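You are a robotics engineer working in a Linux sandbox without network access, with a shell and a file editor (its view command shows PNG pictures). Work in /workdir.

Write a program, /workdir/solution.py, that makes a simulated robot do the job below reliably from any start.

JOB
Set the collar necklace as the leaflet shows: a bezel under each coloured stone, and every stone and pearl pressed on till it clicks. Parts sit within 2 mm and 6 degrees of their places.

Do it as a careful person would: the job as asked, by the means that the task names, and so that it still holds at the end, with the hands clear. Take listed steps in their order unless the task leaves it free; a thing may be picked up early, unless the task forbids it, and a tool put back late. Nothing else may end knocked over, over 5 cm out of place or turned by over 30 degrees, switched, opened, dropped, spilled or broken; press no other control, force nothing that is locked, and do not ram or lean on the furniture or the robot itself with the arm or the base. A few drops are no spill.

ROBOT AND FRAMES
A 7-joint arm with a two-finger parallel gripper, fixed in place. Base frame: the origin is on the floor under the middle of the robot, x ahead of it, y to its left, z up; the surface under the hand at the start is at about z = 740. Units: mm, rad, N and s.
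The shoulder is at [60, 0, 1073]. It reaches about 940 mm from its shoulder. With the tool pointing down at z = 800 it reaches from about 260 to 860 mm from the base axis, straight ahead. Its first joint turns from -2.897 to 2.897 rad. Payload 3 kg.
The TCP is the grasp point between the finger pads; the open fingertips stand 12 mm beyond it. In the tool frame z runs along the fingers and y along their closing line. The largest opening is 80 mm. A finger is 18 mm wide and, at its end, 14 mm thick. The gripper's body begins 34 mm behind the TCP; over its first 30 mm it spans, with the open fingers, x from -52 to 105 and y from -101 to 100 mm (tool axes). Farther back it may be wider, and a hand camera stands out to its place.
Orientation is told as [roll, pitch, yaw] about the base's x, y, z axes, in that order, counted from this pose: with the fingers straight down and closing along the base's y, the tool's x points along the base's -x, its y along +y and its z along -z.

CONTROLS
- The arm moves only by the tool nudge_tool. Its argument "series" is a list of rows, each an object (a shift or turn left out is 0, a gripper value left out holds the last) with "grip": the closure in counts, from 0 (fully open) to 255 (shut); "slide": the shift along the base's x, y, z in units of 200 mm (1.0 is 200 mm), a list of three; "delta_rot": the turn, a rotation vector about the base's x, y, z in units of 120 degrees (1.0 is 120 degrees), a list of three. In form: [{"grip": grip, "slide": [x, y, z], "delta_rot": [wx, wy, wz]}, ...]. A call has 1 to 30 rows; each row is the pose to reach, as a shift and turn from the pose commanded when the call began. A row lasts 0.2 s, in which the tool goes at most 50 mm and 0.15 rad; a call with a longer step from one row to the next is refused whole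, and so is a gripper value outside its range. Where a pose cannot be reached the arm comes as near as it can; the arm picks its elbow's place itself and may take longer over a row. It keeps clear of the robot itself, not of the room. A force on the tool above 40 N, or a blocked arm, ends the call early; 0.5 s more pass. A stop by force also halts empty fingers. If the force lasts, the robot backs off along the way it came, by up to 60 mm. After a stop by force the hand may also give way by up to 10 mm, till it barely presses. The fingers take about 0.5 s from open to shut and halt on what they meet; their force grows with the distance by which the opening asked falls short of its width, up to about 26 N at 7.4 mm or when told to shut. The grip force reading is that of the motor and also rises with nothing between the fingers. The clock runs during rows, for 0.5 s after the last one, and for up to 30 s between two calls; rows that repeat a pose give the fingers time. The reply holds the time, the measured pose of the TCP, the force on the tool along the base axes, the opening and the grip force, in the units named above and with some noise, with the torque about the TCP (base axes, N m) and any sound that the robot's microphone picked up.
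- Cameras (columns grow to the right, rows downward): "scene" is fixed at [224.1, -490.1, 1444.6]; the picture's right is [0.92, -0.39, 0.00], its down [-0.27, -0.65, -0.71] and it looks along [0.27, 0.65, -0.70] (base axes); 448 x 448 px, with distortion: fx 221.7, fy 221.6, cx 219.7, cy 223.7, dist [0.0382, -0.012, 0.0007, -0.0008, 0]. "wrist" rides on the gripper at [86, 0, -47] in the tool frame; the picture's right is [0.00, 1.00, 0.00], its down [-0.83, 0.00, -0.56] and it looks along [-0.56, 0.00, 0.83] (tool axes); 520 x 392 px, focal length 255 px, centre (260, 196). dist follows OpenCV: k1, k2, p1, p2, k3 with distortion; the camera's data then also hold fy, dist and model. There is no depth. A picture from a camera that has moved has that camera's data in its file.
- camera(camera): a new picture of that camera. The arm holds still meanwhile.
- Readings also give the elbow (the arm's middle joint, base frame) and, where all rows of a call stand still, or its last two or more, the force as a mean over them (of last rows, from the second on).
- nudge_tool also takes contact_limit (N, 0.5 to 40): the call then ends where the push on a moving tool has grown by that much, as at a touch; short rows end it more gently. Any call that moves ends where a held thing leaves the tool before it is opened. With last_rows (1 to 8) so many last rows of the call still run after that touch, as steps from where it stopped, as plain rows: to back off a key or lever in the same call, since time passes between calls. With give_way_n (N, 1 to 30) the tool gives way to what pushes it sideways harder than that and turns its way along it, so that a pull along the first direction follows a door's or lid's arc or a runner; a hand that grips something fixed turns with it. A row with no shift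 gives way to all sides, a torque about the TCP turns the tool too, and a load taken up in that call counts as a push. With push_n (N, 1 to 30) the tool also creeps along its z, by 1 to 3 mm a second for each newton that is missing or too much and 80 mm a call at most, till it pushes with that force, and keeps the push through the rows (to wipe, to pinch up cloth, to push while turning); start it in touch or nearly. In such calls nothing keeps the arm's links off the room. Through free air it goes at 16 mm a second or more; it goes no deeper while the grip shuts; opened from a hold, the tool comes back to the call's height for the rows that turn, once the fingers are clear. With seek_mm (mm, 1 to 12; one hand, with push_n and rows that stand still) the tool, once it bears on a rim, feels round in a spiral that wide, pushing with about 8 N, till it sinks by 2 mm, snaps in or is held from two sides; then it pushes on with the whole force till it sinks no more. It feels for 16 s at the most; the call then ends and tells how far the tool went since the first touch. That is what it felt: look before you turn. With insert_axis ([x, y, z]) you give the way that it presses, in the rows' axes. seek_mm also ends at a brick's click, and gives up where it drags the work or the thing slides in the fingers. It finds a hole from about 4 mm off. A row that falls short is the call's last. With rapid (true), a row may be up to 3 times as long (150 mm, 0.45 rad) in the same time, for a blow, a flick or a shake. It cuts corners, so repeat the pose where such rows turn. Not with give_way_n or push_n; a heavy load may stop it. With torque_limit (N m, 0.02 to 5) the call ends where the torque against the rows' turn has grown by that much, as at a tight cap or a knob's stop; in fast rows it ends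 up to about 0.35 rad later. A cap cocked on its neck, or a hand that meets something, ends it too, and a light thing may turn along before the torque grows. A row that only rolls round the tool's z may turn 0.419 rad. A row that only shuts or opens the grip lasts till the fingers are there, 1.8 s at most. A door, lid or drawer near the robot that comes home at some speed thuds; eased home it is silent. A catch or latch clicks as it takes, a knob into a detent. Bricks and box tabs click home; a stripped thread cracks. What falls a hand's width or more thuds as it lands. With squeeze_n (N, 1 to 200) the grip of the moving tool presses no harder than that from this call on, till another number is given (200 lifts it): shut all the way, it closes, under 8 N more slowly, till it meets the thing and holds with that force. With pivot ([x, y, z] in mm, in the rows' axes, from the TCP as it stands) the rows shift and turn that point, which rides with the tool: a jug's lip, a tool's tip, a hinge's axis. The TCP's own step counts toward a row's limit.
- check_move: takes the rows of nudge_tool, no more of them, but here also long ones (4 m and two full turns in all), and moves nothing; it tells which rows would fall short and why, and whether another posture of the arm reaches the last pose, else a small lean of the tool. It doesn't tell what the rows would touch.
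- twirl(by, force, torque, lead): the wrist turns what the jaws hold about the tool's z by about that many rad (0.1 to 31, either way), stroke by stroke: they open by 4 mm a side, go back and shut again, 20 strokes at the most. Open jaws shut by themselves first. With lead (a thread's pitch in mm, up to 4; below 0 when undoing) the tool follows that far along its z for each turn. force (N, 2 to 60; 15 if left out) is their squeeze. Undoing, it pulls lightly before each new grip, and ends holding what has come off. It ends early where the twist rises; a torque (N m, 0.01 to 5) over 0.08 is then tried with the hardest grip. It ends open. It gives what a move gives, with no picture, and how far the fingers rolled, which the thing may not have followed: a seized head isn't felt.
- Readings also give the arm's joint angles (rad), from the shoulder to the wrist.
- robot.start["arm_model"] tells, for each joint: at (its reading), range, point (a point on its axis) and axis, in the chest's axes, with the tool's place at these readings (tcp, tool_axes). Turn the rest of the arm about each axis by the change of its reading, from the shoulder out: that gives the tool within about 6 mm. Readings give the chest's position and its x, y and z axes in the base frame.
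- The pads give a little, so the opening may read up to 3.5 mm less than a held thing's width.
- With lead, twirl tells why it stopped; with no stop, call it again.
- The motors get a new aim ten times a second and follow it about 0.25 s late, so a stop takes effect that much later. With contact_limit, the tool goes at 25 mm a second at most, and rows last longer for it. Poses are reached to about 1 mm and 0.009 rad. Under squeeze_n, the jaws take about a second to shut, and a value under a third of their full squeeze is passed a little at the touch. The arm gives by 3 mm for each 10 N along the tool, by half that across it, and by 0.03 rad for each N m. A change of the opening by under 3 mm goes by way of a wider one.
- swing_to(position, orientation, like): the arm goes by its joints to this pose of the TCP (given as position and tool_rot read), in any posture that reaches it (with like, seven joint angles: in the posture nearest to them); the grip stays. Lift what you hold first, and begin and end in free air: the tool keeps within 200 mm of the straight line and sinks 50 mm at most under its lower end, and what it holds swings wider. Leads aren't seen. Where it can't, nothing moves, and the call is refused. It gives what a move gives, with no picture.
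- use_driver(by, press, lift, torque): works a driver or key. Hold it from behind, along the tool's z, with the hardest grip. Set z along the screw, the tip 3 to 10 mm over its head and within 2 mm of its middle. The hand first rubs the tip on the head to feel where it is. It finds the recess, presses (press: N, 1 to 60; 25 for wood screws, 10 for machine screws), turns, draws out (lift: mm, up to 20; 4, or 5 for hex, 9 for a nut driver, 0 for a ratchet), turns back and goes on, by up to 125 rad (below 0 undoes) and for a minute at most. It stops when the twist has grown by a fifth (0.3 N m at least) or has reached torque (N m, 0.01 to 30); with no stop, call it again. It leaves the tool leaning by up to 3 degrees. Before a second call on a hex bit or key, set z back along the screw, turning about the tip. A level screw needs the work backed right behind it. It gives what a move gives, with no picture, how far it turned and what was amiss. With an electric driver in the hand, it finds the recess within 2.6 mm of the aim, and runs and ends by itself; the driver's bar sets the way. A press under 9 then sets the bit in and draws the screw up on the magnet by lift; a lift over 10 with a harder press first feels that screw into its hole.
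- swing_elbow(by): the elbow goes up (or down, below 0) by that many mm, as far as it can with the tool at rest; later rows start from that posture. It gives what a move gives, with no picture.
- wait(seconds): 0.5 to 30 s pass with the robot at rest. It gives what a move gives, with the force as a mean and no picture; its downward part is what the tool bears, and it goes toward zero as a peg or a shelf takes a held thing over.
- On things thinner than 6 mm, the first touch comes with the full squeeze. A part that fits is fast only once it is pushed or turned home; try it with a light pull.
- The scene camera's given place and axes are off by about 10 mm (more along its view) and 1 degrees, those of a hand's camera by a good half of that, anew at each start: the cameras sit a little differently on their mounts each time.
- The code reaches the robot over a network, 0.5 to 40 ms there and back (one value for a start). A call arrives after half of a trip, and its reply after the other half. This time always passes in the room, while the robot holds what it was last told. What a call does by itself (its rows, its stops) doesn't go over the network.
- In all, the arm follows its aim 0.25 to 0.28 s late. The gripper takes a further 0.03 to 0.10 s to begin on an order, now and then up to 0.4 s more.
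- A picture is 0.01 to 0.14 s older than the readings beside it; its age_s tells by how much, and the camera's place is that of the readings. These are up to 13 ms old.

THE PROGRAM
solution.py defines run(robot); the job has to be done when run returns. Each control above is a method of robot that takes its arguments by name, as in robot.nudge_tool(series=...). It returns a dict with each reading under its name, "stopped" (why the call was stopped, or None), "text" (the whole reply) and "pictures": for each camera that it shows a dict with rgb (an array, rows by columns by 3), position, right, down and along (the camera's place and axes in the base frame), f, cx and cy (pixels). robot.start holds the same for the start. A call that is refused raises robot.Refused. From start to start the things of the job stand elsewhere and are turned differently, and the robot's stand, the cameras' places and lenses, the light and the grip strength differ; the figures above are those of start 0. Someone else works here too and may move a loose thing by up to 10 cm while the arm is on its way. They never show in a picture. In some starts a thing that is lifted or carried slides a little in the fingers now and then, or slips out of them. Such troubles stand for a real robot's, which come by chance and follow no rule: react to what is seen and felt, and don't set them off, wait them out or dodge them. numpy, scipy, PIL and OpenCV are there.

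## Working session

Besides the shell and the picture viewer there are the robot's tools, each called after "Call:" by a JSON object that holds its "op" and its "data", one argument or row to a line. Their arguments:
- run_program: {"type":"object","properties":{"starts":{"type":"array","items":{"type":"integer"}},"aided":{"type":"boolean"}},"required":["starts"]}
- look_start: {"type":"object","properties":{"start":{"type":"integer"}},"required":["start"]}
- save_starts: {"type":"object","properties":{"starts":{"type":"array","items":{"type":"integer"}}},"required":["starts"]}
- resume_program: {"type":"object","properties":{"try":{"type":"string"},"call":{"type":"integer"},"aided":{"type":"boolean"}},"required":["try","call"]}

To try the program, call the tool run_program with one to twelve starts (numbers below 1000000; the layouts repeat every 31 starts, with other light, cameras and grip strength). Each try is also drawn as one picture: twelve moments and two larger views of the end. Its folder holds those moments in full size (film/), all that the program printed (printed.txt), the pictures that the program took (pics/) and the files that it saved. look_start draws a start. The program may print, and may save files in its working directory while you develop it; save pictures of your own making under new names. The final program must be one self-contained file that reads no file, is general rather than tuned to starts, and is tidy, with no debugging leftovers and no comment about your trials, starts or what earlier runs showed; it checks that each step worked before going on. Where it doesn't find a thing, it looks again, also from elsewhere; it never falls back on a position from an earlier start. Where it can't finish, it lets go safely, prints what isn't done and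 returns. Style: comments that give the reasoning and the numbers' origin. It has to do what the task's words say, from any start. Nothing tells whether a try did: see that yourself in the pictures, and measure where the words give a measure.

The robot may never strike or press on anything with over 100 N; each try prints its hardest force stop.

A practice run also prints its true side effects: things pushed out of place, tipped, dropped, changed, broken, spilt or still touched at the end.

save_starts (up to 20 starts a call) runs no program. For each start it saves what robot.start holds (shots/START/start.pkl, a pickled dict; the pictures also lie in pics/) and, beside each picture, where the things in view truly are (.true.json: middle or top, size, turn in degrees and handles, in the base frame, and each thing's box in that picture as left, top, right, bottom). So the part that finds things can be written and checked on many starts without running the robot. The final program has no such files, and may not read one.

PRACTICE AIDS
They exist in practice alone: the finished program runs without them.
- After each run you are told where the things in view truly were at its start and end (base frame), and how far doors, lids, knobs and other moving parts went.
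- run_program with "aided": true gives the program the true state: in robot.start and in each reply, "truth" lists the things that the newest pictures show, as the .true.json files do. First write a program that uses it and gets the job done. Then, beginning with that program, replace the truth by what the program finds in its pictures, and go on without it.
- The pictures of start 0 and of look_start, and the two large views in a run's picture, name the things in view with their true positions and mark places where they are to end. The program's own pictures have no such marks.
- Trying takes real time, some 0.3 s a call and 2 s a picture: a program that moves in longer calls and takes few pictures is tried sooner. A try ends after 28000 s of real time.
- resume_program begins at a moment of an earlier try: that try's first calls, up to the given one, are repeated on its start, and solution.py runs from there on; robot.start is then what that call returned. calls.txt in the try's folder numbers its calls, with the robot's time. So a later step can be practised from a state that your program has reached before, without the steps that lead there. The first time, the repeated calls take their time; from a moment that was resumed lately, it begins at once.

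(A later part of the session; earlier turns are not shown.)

```bash
cd /workdir; cat src/10_*.py src/20_*.py src/30_*.py
```

```text
from functools import cached_property

import cv2
import numpy as np
from scipy import ndimage
from scipy.optimize import least_squares
from scipy.spatial.transform import Rotation

UP = np.array([0.0, 0.0, 1.0])
DEG = np.pi / 180


# ---------------------------------------------------------------------------------------------
# Geometry
# ---------------------------------------------------------------------------------------------

def wrap(angle):
    return (angle + np.pi) % (2 * np.pi) - np.pi


def unit(vectors):
    return vectors / np.maximum(np.linalg.norm(vectors, axis=-1, keepdims=True), 1e-9)


def heading(angle):
    """The level unit vector(s) at this angle from the base's x."""
    angle = np.asarray(angle, float)
    return np.stack([np.cos(angle), np.sin(angle), np.zeros_like(angle)], -1)


def grid(*axes):
    """Every combination of the axes' values, one to a row."""
    return np.stack(np.meshgrid(*axes, indexing="ij"), -1).reshape(-1, len(axes))


def read(image, pixels):
    """The image at a 2-d array of pixels; 0 outside it. OpenCV takes 32766 rows at most."""
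    pixels = pixels.astype(np.float32)
    return np.concatenate([cv2.remap(image, pixels[k:k + 30000], None, cv2.INTER_LINEAR)
                           for k in range(0, len(pixels), 30000)])


def tool_axes(yaw, lean):
    """The tool's x, y, z as columns. The hand camera looks toward yaw; a lean above 0 swings
    the fingertips that way too, about the closing line."""
    yaw, lean = np.broadcast_arrays(np.asarray(yaw, float), np.asarray(lean, float))
    y = heading(yaw + np.pi / 2)
    z = heading(yaw) * np.sin(lean)[..., None] - UP * np.cos(lean)[..., None]
    return np.stack([np.cross(y, z), y, z], -1)


class Frame:
    """A level frame on the bench: u points away from the person at work, v to their left."""

    def __init__(self, x, y, z, yaw):
        self.origin, self.yaw = np.array([x, y, z], float), float(yaw)
        self.axes = np.column_stack([heading(yaw), heading(yaw + np.pi / 2), UP])

    def to_base(self, local):
        return self.origin + np.asarray(local, float) @ self.axes.T

    def to_local(self, points):
        return (np.asarray(points, float) - self.origin) @ self.axes


# Corners of a finger in the tool's axes, y counted outward from its pad. It is 18 by 14 mm at its
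# end, 12 mm beyond the TCP, and thickens toward the gripper's body, 34 mm behind the TCP.
TIP = 12.0
FINGER = np.array([(x * wide, y * thick, z) for wide, thick, z in ((9, 14, TIP), (9, 16, -6), (11, 28, -34))
                   for x in (-1, 1) for y in (0, 1)], float)


def both_fingers(points, opening):
    return [(points + [0, opening / 2, 0]) * [1, side, 1] for side in (-1, 1)]


class View:
    """A picture with its camera. mount is the camera's error on its mount: a shift (mm) and a
    rotation vector, both in the camera's own axes. hand is (TCP, tool axes, opening)."""

    def __init__(self, picture, mount=np.zeros(6), hand=None):
        self.hand = hand
        self.rgb = np.ascontiguousarray(picture["rgb"])
        left, _, right = np.linalg.svd(np.column_stack([picture[k] for k in ("right", "down", "along")]))
        self.given = np.array(picture["position"], float), left @ right
        self.focal = np.array([picture["f"], picture.get("fy", picture["f"])])
        self.centre = np.array([picture["cx"], picture["cy"]])
        self.radial = picture.get("dist", [0.0, 0.0])[:2]
        self.set_mount(mount)

    def set_mount(self, mount):
        position, axes = self.given
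        self.eye = position + axes @ mount[:3]
        self.axes = axes @ Rotation.from_rotvec(mount[3:6]).as_matrix()

    def project(self, points):
        """Pixels of base-frame points; what is behind the camera lands far outside."""
        seen = (points - self.eye) @ self.axes
        flat = np.clip(seen[..., :2] / np.maximum(seen[..., 2:], 1e-3), -2, 2)
        if self.radial[0]:
            r2 = (flat ** 2).sum(-1, keepdims=True)
            flat = flat * (1 + self.radial[0] * r2 + self.radial[1] * r2 ** 2)
        return flat * self.focal + self.centre

    def scale(self, point):
        """Pixels to a mm at that point."""
        return self.focal[0] / max((point - self.eye) @ self.axes[:, 2], 1.0)

    def shows(self, pixels, border=0):
        rows, columns = self.rgb.shape[:2]
        x, y = pixels[..., 0], pixels[..., 1]
        return (x >= border) & (x <= columns - 1 - border) & (y >= border) & (y <= rows - 1 - border)

    def unhidden(self, margin=4):
        """1 where the picture shows the room, 0 on the fingers and that many pixels round them."""
        mask = np.ones(self.rgb.shape[:2], np.float32)
        if self.hand:
            position, axes, opening = self.hand
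            for finger in both_fingers(FINGER, opening):
                cv2.fillConvexPoly(mask, cv2.convexHull(self.project(position + finger @ axes.T).astype(np.int32)), 0)
        return cv2.erode(mask, np.ones((2 * margin + 1,) * 2, np.uint8))

    def sample(self, image, points):
        """The image at a 2-d array of base-frame points; 0 outside the picture."""
        return read(image, self.project(points))

    def sees(self, point, radius):
        """Is a disc of that radius round the point in the picture and clear of the fingers?"""
        return self.sample(self.room, point + radius * heading([np.arange(8) * np.pi / 4])).min() > 0.99

    @cached_property
    def room(self):
        return self.unhidden(2)

    @cached_property
    def edges(self):
        """The direction of each pixel's colour edge as (cos, sin) of twice its angle. Its length is near 1
        on the crest of any sharp edge, in shadow or in light, and small on grain and on soft shadows."""
        rgb = cv2.GaussianBlur(self.rgb.astype(np.float32), (0, 0), 0.7)
        gx, gy = (cv2.Scharr(rgb, -1, dx, 1 - dx, scale=1 / 32) for dx in (1, 0))
        doubled = np.dstack([(gx * gx - gy * gy).mean(2), 2 * (gx * gy).mean(2)])
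        strength = np.sqrt(np.linalg.norm(doubled, axis=2)) + 1e-6
        crest = cv2.dilate(strength, np.ones((5, 5), np.uint8))
        faint = 0.02 * (cv2.blur(rgb.mean(2), (7, 7)) + 30)
        edges = doubled / (strength * (crest + faint))[..., None]
        return (edges - 0.7 * cv2.GaussianBlur(edges, (0, 0), 2.0)) * (1.6 * self.room)[..., None]

    def log_grey(self):
        """In logarithms a shadow only adds a constant; the offset keeps the grain in the dark small."""
        return np.log(self.rgb.astype(np.float32).mean(2) + 12)


# ---------------------------------------------------------------------------------------------
# The collar
# ---------------------------------------------------------------------------------------------

# Measured in overhead pictures. The collar's frame has its origin in the middle of the neck ring,
# at the height of the bench top. Angles count from the collar's front (-u) toward +v.
BENCH_Z = 740.0
BLOCK_BOX = (-143, 70, -130, 130)
BLOCK_TOP, PLATE_TOP, STUD_MIDDLE, STUD_TOP = 24.0, 26.0, 28.8, 34.5
RING_RADIUS = 64
PLATE_EDGE = [(0, 133), (20, 133), (40, 133), (60, 132), (70, 130), (75, 124), (80, 114), (85, 98), (90, 66)]
STUD_PLACES = [(111.7, 21.5 * k) for k in range(-3, 4)] + [(79.8, a) for a in (-53.7, -17.0, 17.0, 53.7)]


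def on_collar(radius, degrees, height=0.0):
    return np.array([-radius * np.cos(degrees * DEG), radius * np.sin(degrees * DEG), height])


STUDS = np.array([on_collar(radius, degrees, STUD_MIDDLE) for radius, degrees in STUD_PLACES])


def collar_template(yaw, cell, half):
    """The dark crescent on its pale block from above (rows along x, columns along y), and its mask."""
    def draw(image, local, value):
        corners = Frame(0, 0, 0, yaw).to_base(local)[:, 1::-1] / cell + half
        cv2.fillPoly(image, [np.round(corners * 16).astype(np.int32)], value, shift=4)

    mask = np.zeros((2 * half + 1,) * 2, np.float32)
    u0, u1, v0, v1 = BLOCK_BOX
    draw(mask, [(u0, v0, 0), (u1, v0, 0), (u1, v1, 0), (u0, v1, 0)], 1.0)
    image = np.ones_like(mask)
    outline = [on_collar(r, -a) for a, r in PLATE_EDGE[::-1]] + [on_collar(r, a) for a, r in PLATE_EDGE]
    draw(image, outline + [on_collar(RING_RADIUS, a) for a in range(90, -91, -15)], 0.0)
    return cv2.GaussianBlur(image, (0, 0), 0.7), mask


def match_collar(view):
    """The likeliest place of the collar in one picture, within the arm's reach: (correlation, Frame)."""
    cell, half = 8.0, 25
    xs, ys = np.arange(-300, 1100, cell), np.arange(-1050, 1050, cell)
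    plane = grid(xs, ys, [BENCH_Z + PLATE_TOP]).reshape(len(xs), len(ys), 3)
    grey = cv2.GaussianBlur(view.log_grey(), (0, 0), 0.8)
    shown = np.floor(view.sample(view.unhidden(15), plane) + 0.01)
    top = view.sample(grey - grey.mean(), plane) * shown
    reach = np.hypot(plane[..., 0], plane[..., 1])
    best = 0.0, None
    for yaw in np.arange(-120, 121, 7.5) * DEG:
        pattern, mask = collar_template(yaw, cell, half)

        def total(image, kernel):
            return cv2.filter2D(image, -1, kernel * mask, borderType=cv2.BORDER_CONSTANT)

        # Correlation over the shown cells alone, so that a collar cut by the picture's edge counts.
        n = np.maximum(total(shown, 1), 1)
        a, b = total(top, 1) / n, total(shown, pattern) / n
        spread = (total(top * top, 1) / n - a * a + 0.01) * (total(shown, pattern ** 2) / n - b * b + 0.01)
        score = (total(top, pattern) / n - a * b) / np.sqrt(np.maximum(spread, 1e-6)) * np.sqrt(n / mask.sum())
        # The collar's front is toward the robot's side of the bench.
        facing = plane[..., :2] @ heading(yaw)[:2] > 0.3 * reach
        score[~facing | (reach < 300) | (reach > 950)] = 0
        i, j = np.unravel_index(score.argmax(), score.shape)
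        if score[i, j] > best[0]:
            best = float(score[i, j]), Frame(xs[i], ys[j], BENCH_Z, yaw)
    return best


def goldness(view):
    """High on yellow metal, about 0 on the blue plate and in its white glare."""
    rgb = cv2.GaussianBlur(view.rgb.astype(np.float32), (0, 0), 0.7)
    return (rgb[..., :2].mean(2) - rgb[..., 2]) / (rgb.mean(2) + 25)


def match_studs(view, guess):
    """Slides the stud pattern round a rough guess: (how gold the middling stud is, Frame).
    The height is searched too, since it stands in for the camera's unknown error along its view."""
    cell, half = 2.0, 110
    steps = np.arange(-half, half + 1) * cell
    ring = np.zeros((11, 11), np.uint8)
    cv2.circle(ring, (5, 5), 4, 1)
    gold, best = goldness(view), (0.0, guess)
    for lift in range(-21, 22, 7):
        plane = grid(steps, steps, [STUD_MIDDLE + lift]).reshape(len(steps), len(steps), 3)
        top = cv2.GaussianBlur(view.sample(gold, guess.to_base(plane)), (0, 0), 0.8)
        # A stud is golder than everything 8 mm from it, which the rim and the ring are not.
        spots = cv2.dilate(top - cv2.dilate(top, ring), np.ones((2, 2), np.uint8))
        for turn in np.arange(-12, 13, 1.5) * DEG:
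            cells = np.round(Frame(0, 0, 0, turn).to_base(STUDS)[:, :2] / cell).astype(int) + half
            stack = np.array([spots[i - 25:i + 26, j - 25:j + 26] for i, j in cells])
            score = np.clip(stack, 0, 0.3).mean(0)
            i, j = np.unravel_index(score.argmax(), score.shape)
            if score[i, j] > best[0]:
                origin = guess.to_base([(i - 25.5) * cell, (j - 25.5) * cell, lift])
                best = float(score[i, j]), Frame(*origin, guess.yaw + turn)
    return best


def find_studs(view, collar, slack, among=range(len(STUDS))):
    """{stud: pixel of its middle} for the bare studs seen within slack mm of where they should be."""
    gold, found = goldness(view), {}
    for stud in among:
        point = collar.to_base(STUDS[stud])
        pixel, scale = view.project(point), view.scale(point)
        half = int((7 + slack) * scale) + 2
        if not view.shows(pixel, half + 1):
            continue
        x, y = np.round(pixel).astype(int)
        patch = gold[y - half:y + half + 1, x - half:x + half + 1]
        plate, metal = np.percentile(patch, 25), np.sort(patch, axis=None)[-int(15 * scale ** 2) - 1]
        if metal - plate < 0.25:
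            continue
        fine = cv2.resize(patch, None, fx=4, fy=4, interpolation=cv2.INTER_CUBIC)
        blobs = ndimage.binary_fill_holes(fine > plate + 0.45 * (metal - plate)).astype(np.uint8)
        _, _, stats, middles = cv2.connectedComponentsWithStats(blobs)
        for (left, top, width, height, area), middle in zip(stats[1:], middles[1:]):
            whole = min(left, top) > 0 and max(left + width, top + height) < len(fine)
            # A stud's outline (a 9.5 mm flange and its post) covers about 80 square mm.
            if whole and 50 < area / (4 * scale) ** 2 < 125:
                found[stud] = np.array([x, y]) - half + (middle + 0.5) / 4 - 0.5
    return found


def adjust(sightings, collar, mount):
    """The camera's mount and the collar's frame that best explain all [(view, studs found)]:
    (mount, collar, median error in pixels)."""
    def errors(x):
        frame, rows = Frame(*x[6:]), []
        for view, found in sightings:
            view.set_mount(x[:6])
            rows += [view.project(frame.to_base(STUDS[stud])) - pixel for stud, pixel in found.items()]
        # The stated tolerances and bench height keep the first, still ambiguous, views in bounds.
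        return np.concatenate(rows + [x[:3] / 25, x[3:6] / 0.04, [(x[8] - BENCH_Z) / 0.4]])

    fit = least_squares(errors, np.r_[mount, collar.origin, collar.yaw], loss="soft_l1", f_scale=0.4,
                        x_scale=[1, 1, 1, 0.005, 0.005, 0.005, 1, 1, 1, 0.01])
    return fit.x[:6], Frame(*fit.x[6:]), float(np.median(np.abs(errors(fit.x)[:-7])))


# ---------------------------------------------------------------------------------------------
# The bead boards, the leaflet, and what the hand must keep clear of
# ---------------------------------------------------------------------------------------------

BOARD_HALF, BOARD_TOP = 105.0, 6.0
# The leaflet is an A3 sheet leaning back on a stand; its frame is at the middle of its lower edge.
SHEET_HALF, SHEET_LENGTH, SHEET_LEAN, STAND_DEPTH = 210.0, 306.0, 30 * DEG, 195.0
# On the sheet, as (to the left, up): the middles of its eight drawn collars, and its ruled lines.
DRAWN_COLLARS = [(150, 180), (50, 180), (-50, 180), (-148, 180), (150, 47), (50, 47), (-50, 60), (-150, 52)]
RULED_UP, RULED_ACROSS = (-201, -100.7, 0, 100.7, 201), (10, 141.5)
# The bench's front edge, and how far the hand may go to either side: a wall and a basket stand beyond.
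FRONT_EDGE, WORK_HALF_WIDTH = -196, 630


def contrast(views, collar, places, dark, pale, limit=0.5):
    """How much darker the points `dark` are than their partners in `pale`, for a thing standing at
    each of the places (u, v, turn) in the collar's frame. A pair counts up to limit; hidden, as 0."""
    u, v = heading(collar.yaw + places[:, 2:]), heading(collar.yaw + places[:, 2:] + np.pi / 2)
    origins = collar.to_base(places * [1, 1, 0])[:, None]
    points = [(origins + u * p[:, :1] + v * p[:, 1:2] + UP * p[:, 2:]).astype(np.float32) for p in (dark, pale)]
    total = 0
    for view in views:
        image = np.dstack([cv2.GaussianBlur(view.log_grey(), (0, 0), 0.8), view.unhidden()])
        a, b = (view.sample(image, p) for p in points)
        total = total + (np.clip(b[..., 0] - a[..., 0], -limit, limit) * (a[..., 1] * b[..., 1] > 0.99)).mean(1)
    return total / len(views)


def best_place(score, middle, rounds):
    """A grid search over (u, v, turn); each round is (half range, step) in mm and in degrees."""
    for half, step, half_turn, step_turn in rounds:
        shifts = np.arange(-half, half + 0.01, step)
        places = middle + grid(shifts, shifts, np.arange(-half_turn, half_turn + 0.01, step_turn) * DEG)
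        scores = score(places, step)
        middle = places[scores.argmax()]
    return middle, float(scores.max())


def find_leaflet(views, collar):
    """(Frame, contrast) of the leaflet behind the collar: roughly by its dark drawings, then by its lines."""
    def on_sheet(points):
        w, s = np.reshape(points, (-1, 2)).T
        return np.column_stack([s * np.sin(SHEET_LEAN), w, s * np.cos(SHEET_LEAN)])

    def scorer(dark, pale, limit=0.5):
        return lambda places, _: contrast(views, collar, places, on_sheet(dark), on_sheet(pale), limit)

    drawn = np.array(DRAWN_COLLARS)[:, None]
    place, score = best_place(scorer(drawn + [(-30, 5), (-12, -7), (12, -7), (30, 5)],
                                     drawn + [(-10, 24), (-25, -28), (25, -28), (10, 24)]),
                              np.array([220.0, 0, 0]), [(200, 12.5, 35, 5), (15, 3, 6, 1)])
    upright, level = grid(RULED_UP, [20, 100, 155, 228]), grid([-175, -125, -75, -25, 25, 75, 125, 175], RULED_ACROSS)
    place, _ = best_place(scorer(np.vstack([upright, upright, level, level]),
                                 np.vstack([upright - [4, 0], upright + [4, 0], level - [0, 4], level + [0, 4]]), 0.06),
                          place, [(18, 1.5, 6, 0.5)])
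    return Frame(*collar.to_base(place * [1, 1, 0]), collar.yaw + place[2]), score


def find_board(views, collar, side):
    """(Frame, contrast) of the dark square to that side (1 left, -1 right) of the setting block."""
    def square_outline(half):
        along = np.linspace(-90, 90, 6)
        return np.array([(*p, BOARD_TOP) for t in along for s in (-half, half) for p in ((s, t), (t, s))])

    def score(places, step):
        # The dark felt ends 1 mm short of the board's edge. Across so few mm a soft shadow changes little.
        gap = max(step, 0.6)
        return contrast(views, collar, places, square_outline(BOARD_HALF - 1 - gap),
                        square_outline(BOARD_HALF - 1 + gap), 0.3)

    place, found = best_place(score, np.array([-30.0, 310.0 * side, 0]), [(90, 4, 12, 2), (4, 1, 2, 0.5), (1, 0.25, 0.5, 0.25)])
    return Frame(*collar.to_base(place * [1, 1, 0]), collar.yaw + place[2]), found


def spread(xs, ys, zs):
    return grid(np.linspace(*xs), np.linspace(*ys), zs)


# The hand's underside in the tool's axes, too dense for a pearl to pass between: the gripper's body,
# the camera on its stalk, and both again higher up with the wrist, for the leaflet that stands tall.
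HAND_BODY = np.vstack([spread((-52, 52, 7), (-101, 101, 15), [-34]), spread((70, 105, 3), (-45, 45, 7), [-34]),
                       spread((-52, 105, 5), (-101, 101, 7), [-100]), spread((-70, 70, 4), (-70, 70, 4), [-200])])


class HeightMap:
    """The height of whatever stands on the bench, in cells of 1 mm in the collar's frame."""
    LOW = np.array([-350, -750])

    def __init__(self, collar):
        self.collar = collar
        self.heights = np.zeros((900, 1500), np.float32)
        self.widened = {}

    def cells(self, points):
        cells = np.round(self.collar.to_local(points)[..., :2] - self.LOW).astype(int)
        return np.clip(cells, 0, np.array(self.heights.shape) - 1)

    def add(self, points, top):
        """Raises the convex hull of the points (base frame) to that height over the bench."""
        cells = self.cells(points)
        low, high = cells.min(0), cells.max(0) + 1
        window = self.heights[low[0]:high[0], low[1]:high[1]]
        hull = cv2.convexHull((cells - low)[:, ::-1].astype(np.int32))
        np.maximum(window, cv2.fillConvexPoly(np.zeros_like(window), hull, float(top)), out=window)
        self.widened = {}

    def add_box(self, frame, u0, u1, v0, v1, top):
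        self.add(frame.to_base(grid([u0, u1], [v0, v1], [0])), top)

    def add_disc(self, middle, radius, top):
        self.add(middle + radius * heading(np.arange(0, 360, 22.5) * DEG), top)

    def with_parts(self, parts):
        other = HeightMap(self.collar)
        other.heights = self.heights.copy()
        for part in parts:
            other.add(part.rims(), part.centre[2] + part.shape.extent(part.axis[2]) - self.collar.origin[2])
        return other

    def under(self, points, margin=0):
        """The z (base frame) of what lies under the points, with everything taken that many mm wider
        on all sides (or narrower, below 0)."""
        if margin not in self.widened:
            disc = cv2.getStructuringElement(cv2.MORPH_ELLIPSE, (2 * abs(margin) + 1,) * 2)
            self.widened[margin] = (cv2.dilate if margin > 0 else cv2.erode)(self.heights, disc)
        cells = self.cells(points)
        return self.widened[margin][cells[..., 0], cells[..., 1]] + self.collar.origin[2]

    def clearance(self, positions, axes, points, margin):
        """The least height of these tool points over the map, for each pose."""
        placed = positions[..., None, :] + points @ np.swapaxes(axes, -1, -2)
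        return (placed[..., 2] - self.under(placed, margin)).min(-1)

    def in_sight(self, eyes, target):
        """For each eye: does nothing stand between it and the target?"""
        rays = target + unit(eyes - target)[..., None, :] * np.arange(12, 150, 4)[:, None]
        return (rays[..., 2] > self.under(rays)).all(-1)


def fixed_things(collar, boards, leaflet):
    """The map without the parts."""
    things = HeightMap(collar)
    for board in boards:
        things.add_box(board, -BOARD_HALF, BOARD_HALF, -BOARD_HALF, BOARD_HALF, BOARD_TOP)
    things.add_box(collar, -145, 74, -135, 135, BLOCK_TOP)
    outline = [on_collar(r, -a) for a, r in PLATE_EDGE[::-1]] + [on_collar(r, a) for a, r in PLATE_EDGE]
    things.add(collar.to_base(outline), PLATE_TOP)
    for angle in range(0, 360, 3):
        things.add_disc(collar.to_base(on_collar(RING_RADIUS, angle)), 2.5, PLATE_TOP + 2)
    # The block's wooden stops, beside the collar and behind it.
    for box in ((-50, -23, 124, 136), (-50, -23, -136, -124), (59, 72, -46, 46)):
        things.add_box(collar, *box, 32)
    for stud in collar.to_base(STUDS):
        things.add_disc(stud, 4.8, PLATE_TOP + 2)
        things.add_disc(stud, 2.6, STUD_TOP)
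    # The leaflet as a ramp, taken 4 mm too large for the error of its fit.
    for up in np.arange(0, SHEET_LENGTH, 6):
        things.add_box(leaflet, up * np.sin(SHEET_LEAN) - 4, STAND_DEPTH, -SHEET_HALF - 4, SHEET_HALF + 4,
                       (up + 6) * np.cos(SHEET_LEAN))
    for side in (-1, 1):
        things.add_box(collar, -350, 550, side * WORK_HALF_WIDTH, side * 750, 600)
    return things
```

```bash
cd /workdir; cat src/40_*.py
```

```text
# ---------------------------------------------------------------------------------------------
# The parts and how they are seen
# ---------------------------------------------------------------------------------------------

class Shape:
    """A cylinder with a dome that begins at its shoulder, and circles (radius, height, side) that show
    on its top (side 1) or its underside (side -1). Heights count from its underside; grip is that of
    the fingertips when it is set."""

    def __init__(self, radius, shoulder, height, grip, circles=()):
        self.radius, self.shoulder, self.height, self.grip, self.circles = radius, shoulder, height, grip, circles
        self.is_bezel = shoulder == height

    def extent(self, cosine):
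        """How far it reaches from its centre in a direction whose angle with its axis has that cosine."""
        sine = np.sqrt(np.maximum(1 - cosine ** 2, 0))
        rim = self.radius * sine + np.where(cosine > 0, self.shoulder - self.height / 2, -self.height / 2) * cosine
        return np.maximum(rim, self.height / 2 * cosine)


# Sizes as measured in close pictures. The fingertips stay 2 mm over the plate, or 3 mm over the bezel's rim.
BEZEL = Shape(13.5, 6.9, 6.9, 2.0, [(10.8, 5.6, 1), (5.0, 2.3, 1), (5.0, 0.0, -1)])
LARGE_BEZEL = Shape(16.5, 6.9, 6.9, 2.0, [(13.7, 5.8, 1), (5.0, 2.4, 1), (5.0, 0.0, -1)])
STONE, LARGE_STONE, PEARL = Shape(9.8, 13.7, 17.0, 7.3), Shape(12.7, 14.3, 18.0, 7.3), Shape(7.35, 10.4, 13.0, 3.0)
# Each kind's shape and tint (see tint_of). A lamp's colour cast shifts a tint by about 0.05.
KINDS = {"large gold bezel": (LARGE_BEZEL, (0.40, 0.055)), "gold bezel": (BEZEL, (0.40, 0.055)),
         "silver bezel": (BEZEL, (0.07, 0.005)), "red stone": (LARGE_STONE, (0.42, -0.21)),
         "teal stone": (STONE, (-0.16, 0.15)), "orange stone": (STONE, (0.46, -0.03)),
         "purple stone": (STONE, (-0.03, -0.19)), "pearl": (PEARL, (0.09, 0.005))}


def cone(axis, degrees, count):
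    """That many directions, at that angle all round the axis."""
    first = unit(np.cross(axis, [0.8, 0.6, 0.01]))
    around = heading(np.arange(count) * 2 * np.pi / count)[:, :2] @ np.array([first, np.cross(axis, first)])
    return axis * np.cos(degrees * DEG) + around * np.sin(degrees * DEG)


def square(half, step):
    return grid(*[np.arange(-half, half + 0.01, step)] * 2, [0.0])


class Part:
    """foot is the point under its centre, at the height of its lowest point."""

    def __init__(self, kind, foot, axis=UP, score=0.0):
        self.kind, self.shape, self.foot, self.axis, self.score = kind, KINDS[kind][0], foot, axis, score
        self.centre = foot + self.shape.extent(-axis[2]) * UP
        self.tilt = np.arccos(np.clip(axis[2], -1, 1))

    def ring(self, radius, height):
        return self.centre + (height - self.shape.height / 2) * self.axis + radius * cone(self.axis, 90, 16)

    def covers(self, centre):
        """Is that too near for another part's centre?"""
        return np.hypot(*(centre - self.centre)[:2]) < self.shape.radius + 6

    def shows_in(self, view):
        """The score of its outline in that one view, which may be half a mm out."""
        return edge_scores(self.shape, view, self.centre[None], self.axis[None], square(0.6, 0.3)).max()

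    def colour_error(self, views):
        face = np.vstack([self.ring(r * self.shape.radius, 0.7 * self.shape.shoulder) for r in (0.5, 0.7)])
        return off_colour(self.kind, tint_of(views, face))

    def rims(self):
        return np.vstack([self.ring(self.shape.radius, height) for height in (0, self.shape.shoulder)])


def outline(shape, centres, axes, eye, count):
    """Where the part shows edges from that eye, for each pose: points, and the stretch of edge that
    each stands for as a vector (0 where it is hidden). It is worked out with x toward the eye."""
    toward = eye - centres
    rise = (toward * axes).sum(1, keepdims=True)
    front = unit(toward - rise * axes + 1e-6)
    level = np.maximum((toward * front).sum(1, keepdims=True), 1e-3)
    radius, dome = shape.radius, shape.height - shape.shoulder + 1e-6
    # The line of sight grazes the wall at x = wall, and the dome (a paraboloid) at x = brow.
    wall = np.minimum(radius ** 2 / level, radius)
    brow = np.clip(-rise * radius ** 2 / (2 * dome * level), -radius, radius)
    angles = (np.arange(count) + 0.5) * 2 * np.pi / count
    cos, sin, n = np.cos(angles), np.sin(angles), count // 8

    def circle(r, height, weight):
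        arc = weight * r * 2 * np.pi / count
        return r * cos, r * sin, height, -sin * arc, cos * arc, 0

    # A crease inside the silhouette is fainter than the silhouette, and counts half.
    near = radius * cos > wall
    pieces = [circle(radius, shape.shoulder, np.where(near, np.where(brow > wall, 1, 0.5), radius * cos > brow)),
              circle(radius, 0, np.where(near, np.where(rise > 0, 1, 0.5), rise < 0))]
    pieces += [circle(r, height, np.clip(4 * side * rise / np.hypot(rise, level) - 0.6, 0, 1))
               for r, height, side in shape.circles]
    pieces.append((wall, np.sqrt(radius ** 2 - wall ** 2) * np.repeat([-1, 1], n),
                   np.tile(np.arange(n) + 0.5, 2) * shape.shoulder / n, 0, 0, shape.shoulder / n))
    step = np.sqrt(radius ** 2 - brow ** 2) / n
    y = (np.arange(-n, n) + 0.5) * step
    pieces.append((brow, y, shape.height - dome * (brow ** 2 + y ** 2) / radius ** 2,
                   0, step, -2 * dome * y * step / radius ** 2))
    local = np.concatenate([np.stack(np.broadcast_arrays(*piece, rise)[:6], -1) for piece in pieces], 1)
    frames = np.stack([front, np.cross(axes, front), axes], 1)
    return (centres - axes * shape.height / 2)[:, None] + local[..., :3] @ frames, local[..., 3:] @ frames


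def edge_scores(shape, view, centres, axes, shifts, count=24):
    """For each pose (rows) and each small shift of it (columns): how much of the picture's edges the
    outline explains, in circumferences of the part. Where an edge is under 0.15, it counts against."""
    points, runs = outline(shape, centres, axes, view.eye, count)
    shown = np.abs(runs).sum((0, 2)) > 1e-3
    points, runs = points[:, shown], runs[:, shown]
    pixels = view.project(points)
    x, y = np.moveaxis(view.project(points + runs * 0.1) - pixels, -1, 0)
    middle = centres.mean(0)
    length, whole = np.hypot(x, y) + 1e-9, 0.1 * 2 * np.pi * shape.radius * view.scale(middle)
    weights = np.stack([y * y - x * x, -2 * x * y], -1) / (length * whole)[..., None]
    slides = (view.project(middle + shifts) - view.project(middle)).astype(np.float32)
    places = pixels.astype(np.float32)[:, None] + slides[:, None]
    edges = read(view.edges, places.reshape(-1, pixels.shape[1], 2)).reshape(len(axes), len(shifts), -1)
    found = (edges @ weights.reshape(len(axes), -1, 1).astype(np.float32))[..., 0]
    return found - 0.15 * length.sum(1, keepdims=True) / whole


def best_parts(kind, views, foot, axes, shifts, keep=1, count=24):
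    """The best shift for each of the best few axes. Upright is by far the commonest way to lie, and
    a bezel on its head the rarest, so a tilt must earn its keep."""
    shape = KINDS[kind][0]
    centres = foot + shape.extent(-axes[:, 2:]) * UP
    scores = np.mean([edge_scores(shape, view, centres, axes, shifts, count) for view in views], 0)
    scores -= np.interp(axes[:, 2:], [-1, -0.5, -0.1, 0, 0.1, 0.99, 1],
                        [0.15 if shape.is_bezel else 0.05, 0.07, 0.07, 0.02, 0.07, 0.03, 0])
    return [Part(kind, foot + shifts[scores[k].argmax()], axes[k], float(scores[k].max()))
            for k in np.argsort(-scores.max(1))[:keep]]


def refined(part, views, *rounds, rises=(0,)):
    """Climbs to the nearest best pose; each round is a step in mm and one in degrees. rises are the
    steps in height that are tried."""
    for step, turn in rounds:
        axes = np.vstack([part.axis, cone(part.axis, turn, 6), cone(part.axis, 2 * turn, 12)])
        if part.tilt < 12 * DEG:
            axes = np.vstack([UP, axes])
        elif abs(part.axis[2]) < 0.2:
            axes = np.vstack([unit(axes[:7] * [1, 1, 0]), axes])
        part, = best_parts(part.kind, views, part.foot, axes, step * grid(range(-3, 4), range(-3, 4), rises))
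    return part


def socket_shows(part, views):
    """Above 0 where the underside of a stone faces the camera and its socket is dark, as it must be;
    below 0 where it is not. This tells the two ends apart, whose outlines are much alike."""
    total = 0.0
    for view in views:
        facing = np.clip(-2.5 * unit(view.eye - part.centre) @ part.axis - 0.75, 0, 1)
        hole, face = np.median(view.sample(view.rgb, np.array([part.ring(1.2, 0), part.ring(5.3, 0)])).max(2), 1)
        total += facing * np.clip(0.75 - hole / (face + 1), -0.2, 0.2)
    return 0.0 if part.shape.is_bezel else total / len(views)


def unlikely_rest(part, ground):
    """A penalty for a pose that cuts into the ground, floats over it, or is tilted with no edge to lean on."""
    rims = part.rims()
    # Edges are known to 3 mm.
    low, high = ground.under(rims, -3), ground.under(rims, 3)
    leans = 6 * DEG < part.tilt < 75 * DEG or 105 * DEG < part.tilt < 160 * DEG
    return (0.3 * ((low - rims[:, 2]).max() > 2) + 0.15 * (part.foot[2] - high.max() > 2)
            + 0.15 * (leans and high.max() - part.foot[2] < 1.5))


def fit_part(kind, views, guess, doubt, ground):
    """The best resting pose within doubt mm of the guess: upright, with one side on an edge, on its
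    side or on its head. On or against the block it may be propped at any tilt and height; two views
    tell which."""
    is_bezel = KINDS[kind][0].is_bezel
    heights, cells = np.unique(ground.under(guess + square(16, 2)), return_counts=True)
    propped = heights.max() > ground.collar.origin[2] + BLOCK_TOP - 1
    tilts = [(12, 6), (24, 12), (180, 1)] + ([] if is_bezel else [(90, 24)])
    if propped:
        tilts += [(38, 14), (53, 18), (68, 20), (82, 22), (112, 20), (135, 16), (160, 10)]
    tilted, starts = np.vstack([cone(UP, *tilt) for tilt in tilts]), []
    for z in heights[np.argsort(-cells)[:2]]:
        for axes, keep in ((UP[None], 1), (tilted, 3)):
            starts += best_parts(kind, views, np.r_[guess[:2], z], axes, square(doubt, 0.8), keep, 16)

    def judged(part, *rounds):
        part = refined(part, views, *rounds, rises=(-3, 0, 3) if propped and len(views) > 1 else (0,))
        part.score += socket_shows(part, views) - unlikely_rest(part, ground)
        return part

    best = max((judged(part, (0.4, 4)) for part in starts), key=lambda part: part.score)
    ends = [best] if is_bezel else [best, judged(Part(kind, best.foot, -best.axis), (0.6, 5))]
    return max((judged(part, (0.25, 2.5), (0.12, 1.2)) for part in ends), key=lambda part: part.score)


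def tint_of(views, points):
    """(red against blue, green against both) at the points. Glare only pales a colour, so the view
    with the strongest one counts."""
    tints = []
    for view in views:
        rgb = view.sample(view.rgb, points[None])[0] + 4.0
        r, g, b = np.median(rgb / rgb.sum(1, keepdims=True), 0)
        tints.append(np.array([r - b, (2 * g - r - b) / np.sqrt(3)]))
    return max(tints, key=lambda tint: np.hypot(tint[0] - 0.07, tint[1]))


def off_colour(kind, tint):
    """A penalty that is 0 within the spread of that kind's tint, and 0.3 at the next kind's."""
    return max(0.0, 2 * np.hypot(*(tint - KINDS[kind][1]) * [1, 2]) - 0.2)


def too_dull(part, views):
    """A penalty for a pearl that is no brighter than its surroundings: a board's corner, or a bezel's hole."""
    ratios = []
    for view in views:
        round_sight = cone(unit(view.eye - part.centre), 90, 16)
        shades = view.sample(view.rgb, part.centre + np.array([4 * round_sight, 14 * round_sight])).mean(2)
        inside, outside = np.percentile(shades, 70, axis=1)
        ratios.append(inside / (outside + 1))
    return np.clip(1.0 - max(ratios), 0, 0.4)


def lopsided(part, views):
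    """A penalty for a pearl with no edge in one quarter of its outline: the straight edges and corners
    of the block make up the rest of so small an outline too easily."""
    weakest = []
    for view in views:
        points, runs = (a[0] for a in outline(part.shape, part.centre[None], part.axis[None], view.eye, 48))
        pixels = view.project(points)
        x, y = (view.project(points + runs * 0.1) - pixels).T
        length, edges = np.hypot(x, y) + 1e-9, read(view.edges, pixels[None])[0]
        found = (edges[:, 0] * (y * y - x * x) - edges[:, 1] * 2 * x * y) / length
        quarters = heading(np.arange(0, 360, 15) * DEG)[:, :2] @ unit(pixels - view.project(part.centre)).T > 0.707
        weakest.append((quarters @ found / (quarters @ length + 1e-9)).min())
    return 2 * max(0.28 - max(weakest), 0)


def identify(views, guess, doubt, ground):
    """The part that best explains what the views show at the guess (a centre)."""
    tint = tint_of(views, guess + np.vstack([r * cone(UP, 90, 12) for r in (6.5, 8)]))
    parts = [fit_part(kind, views, guess, doubt, ground)
             for kind in sorted(KINDS, key=lambda kind: off_colour(kind, tint))[:3]]
    for part in parts:
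        part.score -= part.colour_error(views)
        if part.shape is PEARL:
            part.score -= too_dull(part, views) + lopsided(part, views)
    return max(parts, key=lambda part: part.score * np.sqrt(part.shape.radius))


def views_of(views, ground, point, radius):
    """The three nearest views that show the point and so many mm round it."""
    views = [view for view in views if view.sees(point, radius) and ground.in_sight(view.eye, point + 4 * UP)]
    return sorted(views, key=lambda view: np.linalg.norm(view.eye - point))[:3]


def tiles_at(ground, middles, highest):
    """Tiles, 32 mm square, round the middles: one on each level of the ground that fills a tenth of the
    square and is no higher than that over the bench."""
    tiles = []
    for middle in middles[ground.collar.to_local(middles)[:, 0] > FRONT_EDGE - 16]:
        levels, cells = np.unique(ground.under(middle + square(16, 4) @ ground.collar.axes.T), return_counts=True)
        tiles += [np.r_[middle[:2], z] for z in levels[(cells > 8) & (levels < ground.collar.origin[2] + highest)]]
    return tiles


def likely_places(views, ground, tiles):
    """Centres in the tiles where a view shows something like an upright part, the likeliest first.
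    The outline is worked out once for each tile and slid over it."""
    rows = []
    for tile in tiles:
        for view in views_of(views, ground, tile + 6 * UP, 0)[:2]:
            # An edge's crest is about 1.5 pixels wide.
            shifts = square(16, np.clip(1.5 / view.scale(tile), 0.8, 2)) @ ground.collar.axes.T
            shifts = shifts[ground.under(tile + shifts, -3) < tile[2] + 8]
            for shape in (BEZEL, LARGE_BEZEL, STONE, LARGE_STONE, PEARL):
                centre = tile + UP * shape.height / 2
                scores = edge_scores(shape, view, centre[None], UP[None], shifts, 16)[0]
                rows += [(scores[k], *(centre + shifts[k])) for k in np.argsort(-scores)[:30] if scores[k] > 0.13]
    places = []
    for _, *centre in sorted(rows, reverse=True):
        if all(np.hypot(*(centre - other)[:2]) > 16 for other in places):
            places.append(np.array(centre))
    return places


def find_parts(views, ground, tiles):
    """All the parts in the tiles. Real ones score 0.25 to 1.2; shadows and corners, mostly under 0.2."""
    found = []
    for place in likely_places(views, ground, tiles):
        near = views_of(views, ground, place, 12)
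        if near and not any(part.covers(place) for part in found if part.score > 0.4):
            found.append(identify(near, place, 6, ground))
    return [part for part in found if part.score > 0.18]


def distinct(found):
    """Of finds that overlap, the one that explains the most edge."""
    parts = []
    for part in sorted(found, key=lambda part: -part.score * np.sqrt(part.shape.radius)):
        if not any(other.covers(part.centre) for other in parts):
            parts.append(part)
    return parts


# What shows of a bare stud, each with the height of its underside over the bench.
FLANGE, POST = (Shape(4.3, 1.0, 1.0, 0), PLATE_TOP + 1.2), (Shape(2.1, 5.4, 6.7, 0), PLATE_TOP + 2)


def fit_collar(view, collar, landmarks, half, step, turns):
    """(score, Frame) where the landmarks, as [(shape, centre in the collar's frame)], best fit the view."""
    shifts, best = square(half, step), (0.0, collar)
    seen = [(shape, centre) for shape, centre in landmarks if view.sees(collar.to_base(centre), shape.radius)]
    for turn in turns if seen else ():
        turned = Frame(*collar.origin, collar.yaw + turn)
        scores = np.mean([edge_scores(shape, view, turned.to_base(centre)[None], UP[None], shifts)[0]
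                          for shape, centre in seen], 0)
        if scores.max() > best[0]:
            best = float(scores.max()), Frame(*(collar.origin + shifts[scores.argmax()]), turned.yaw)
    return best
```

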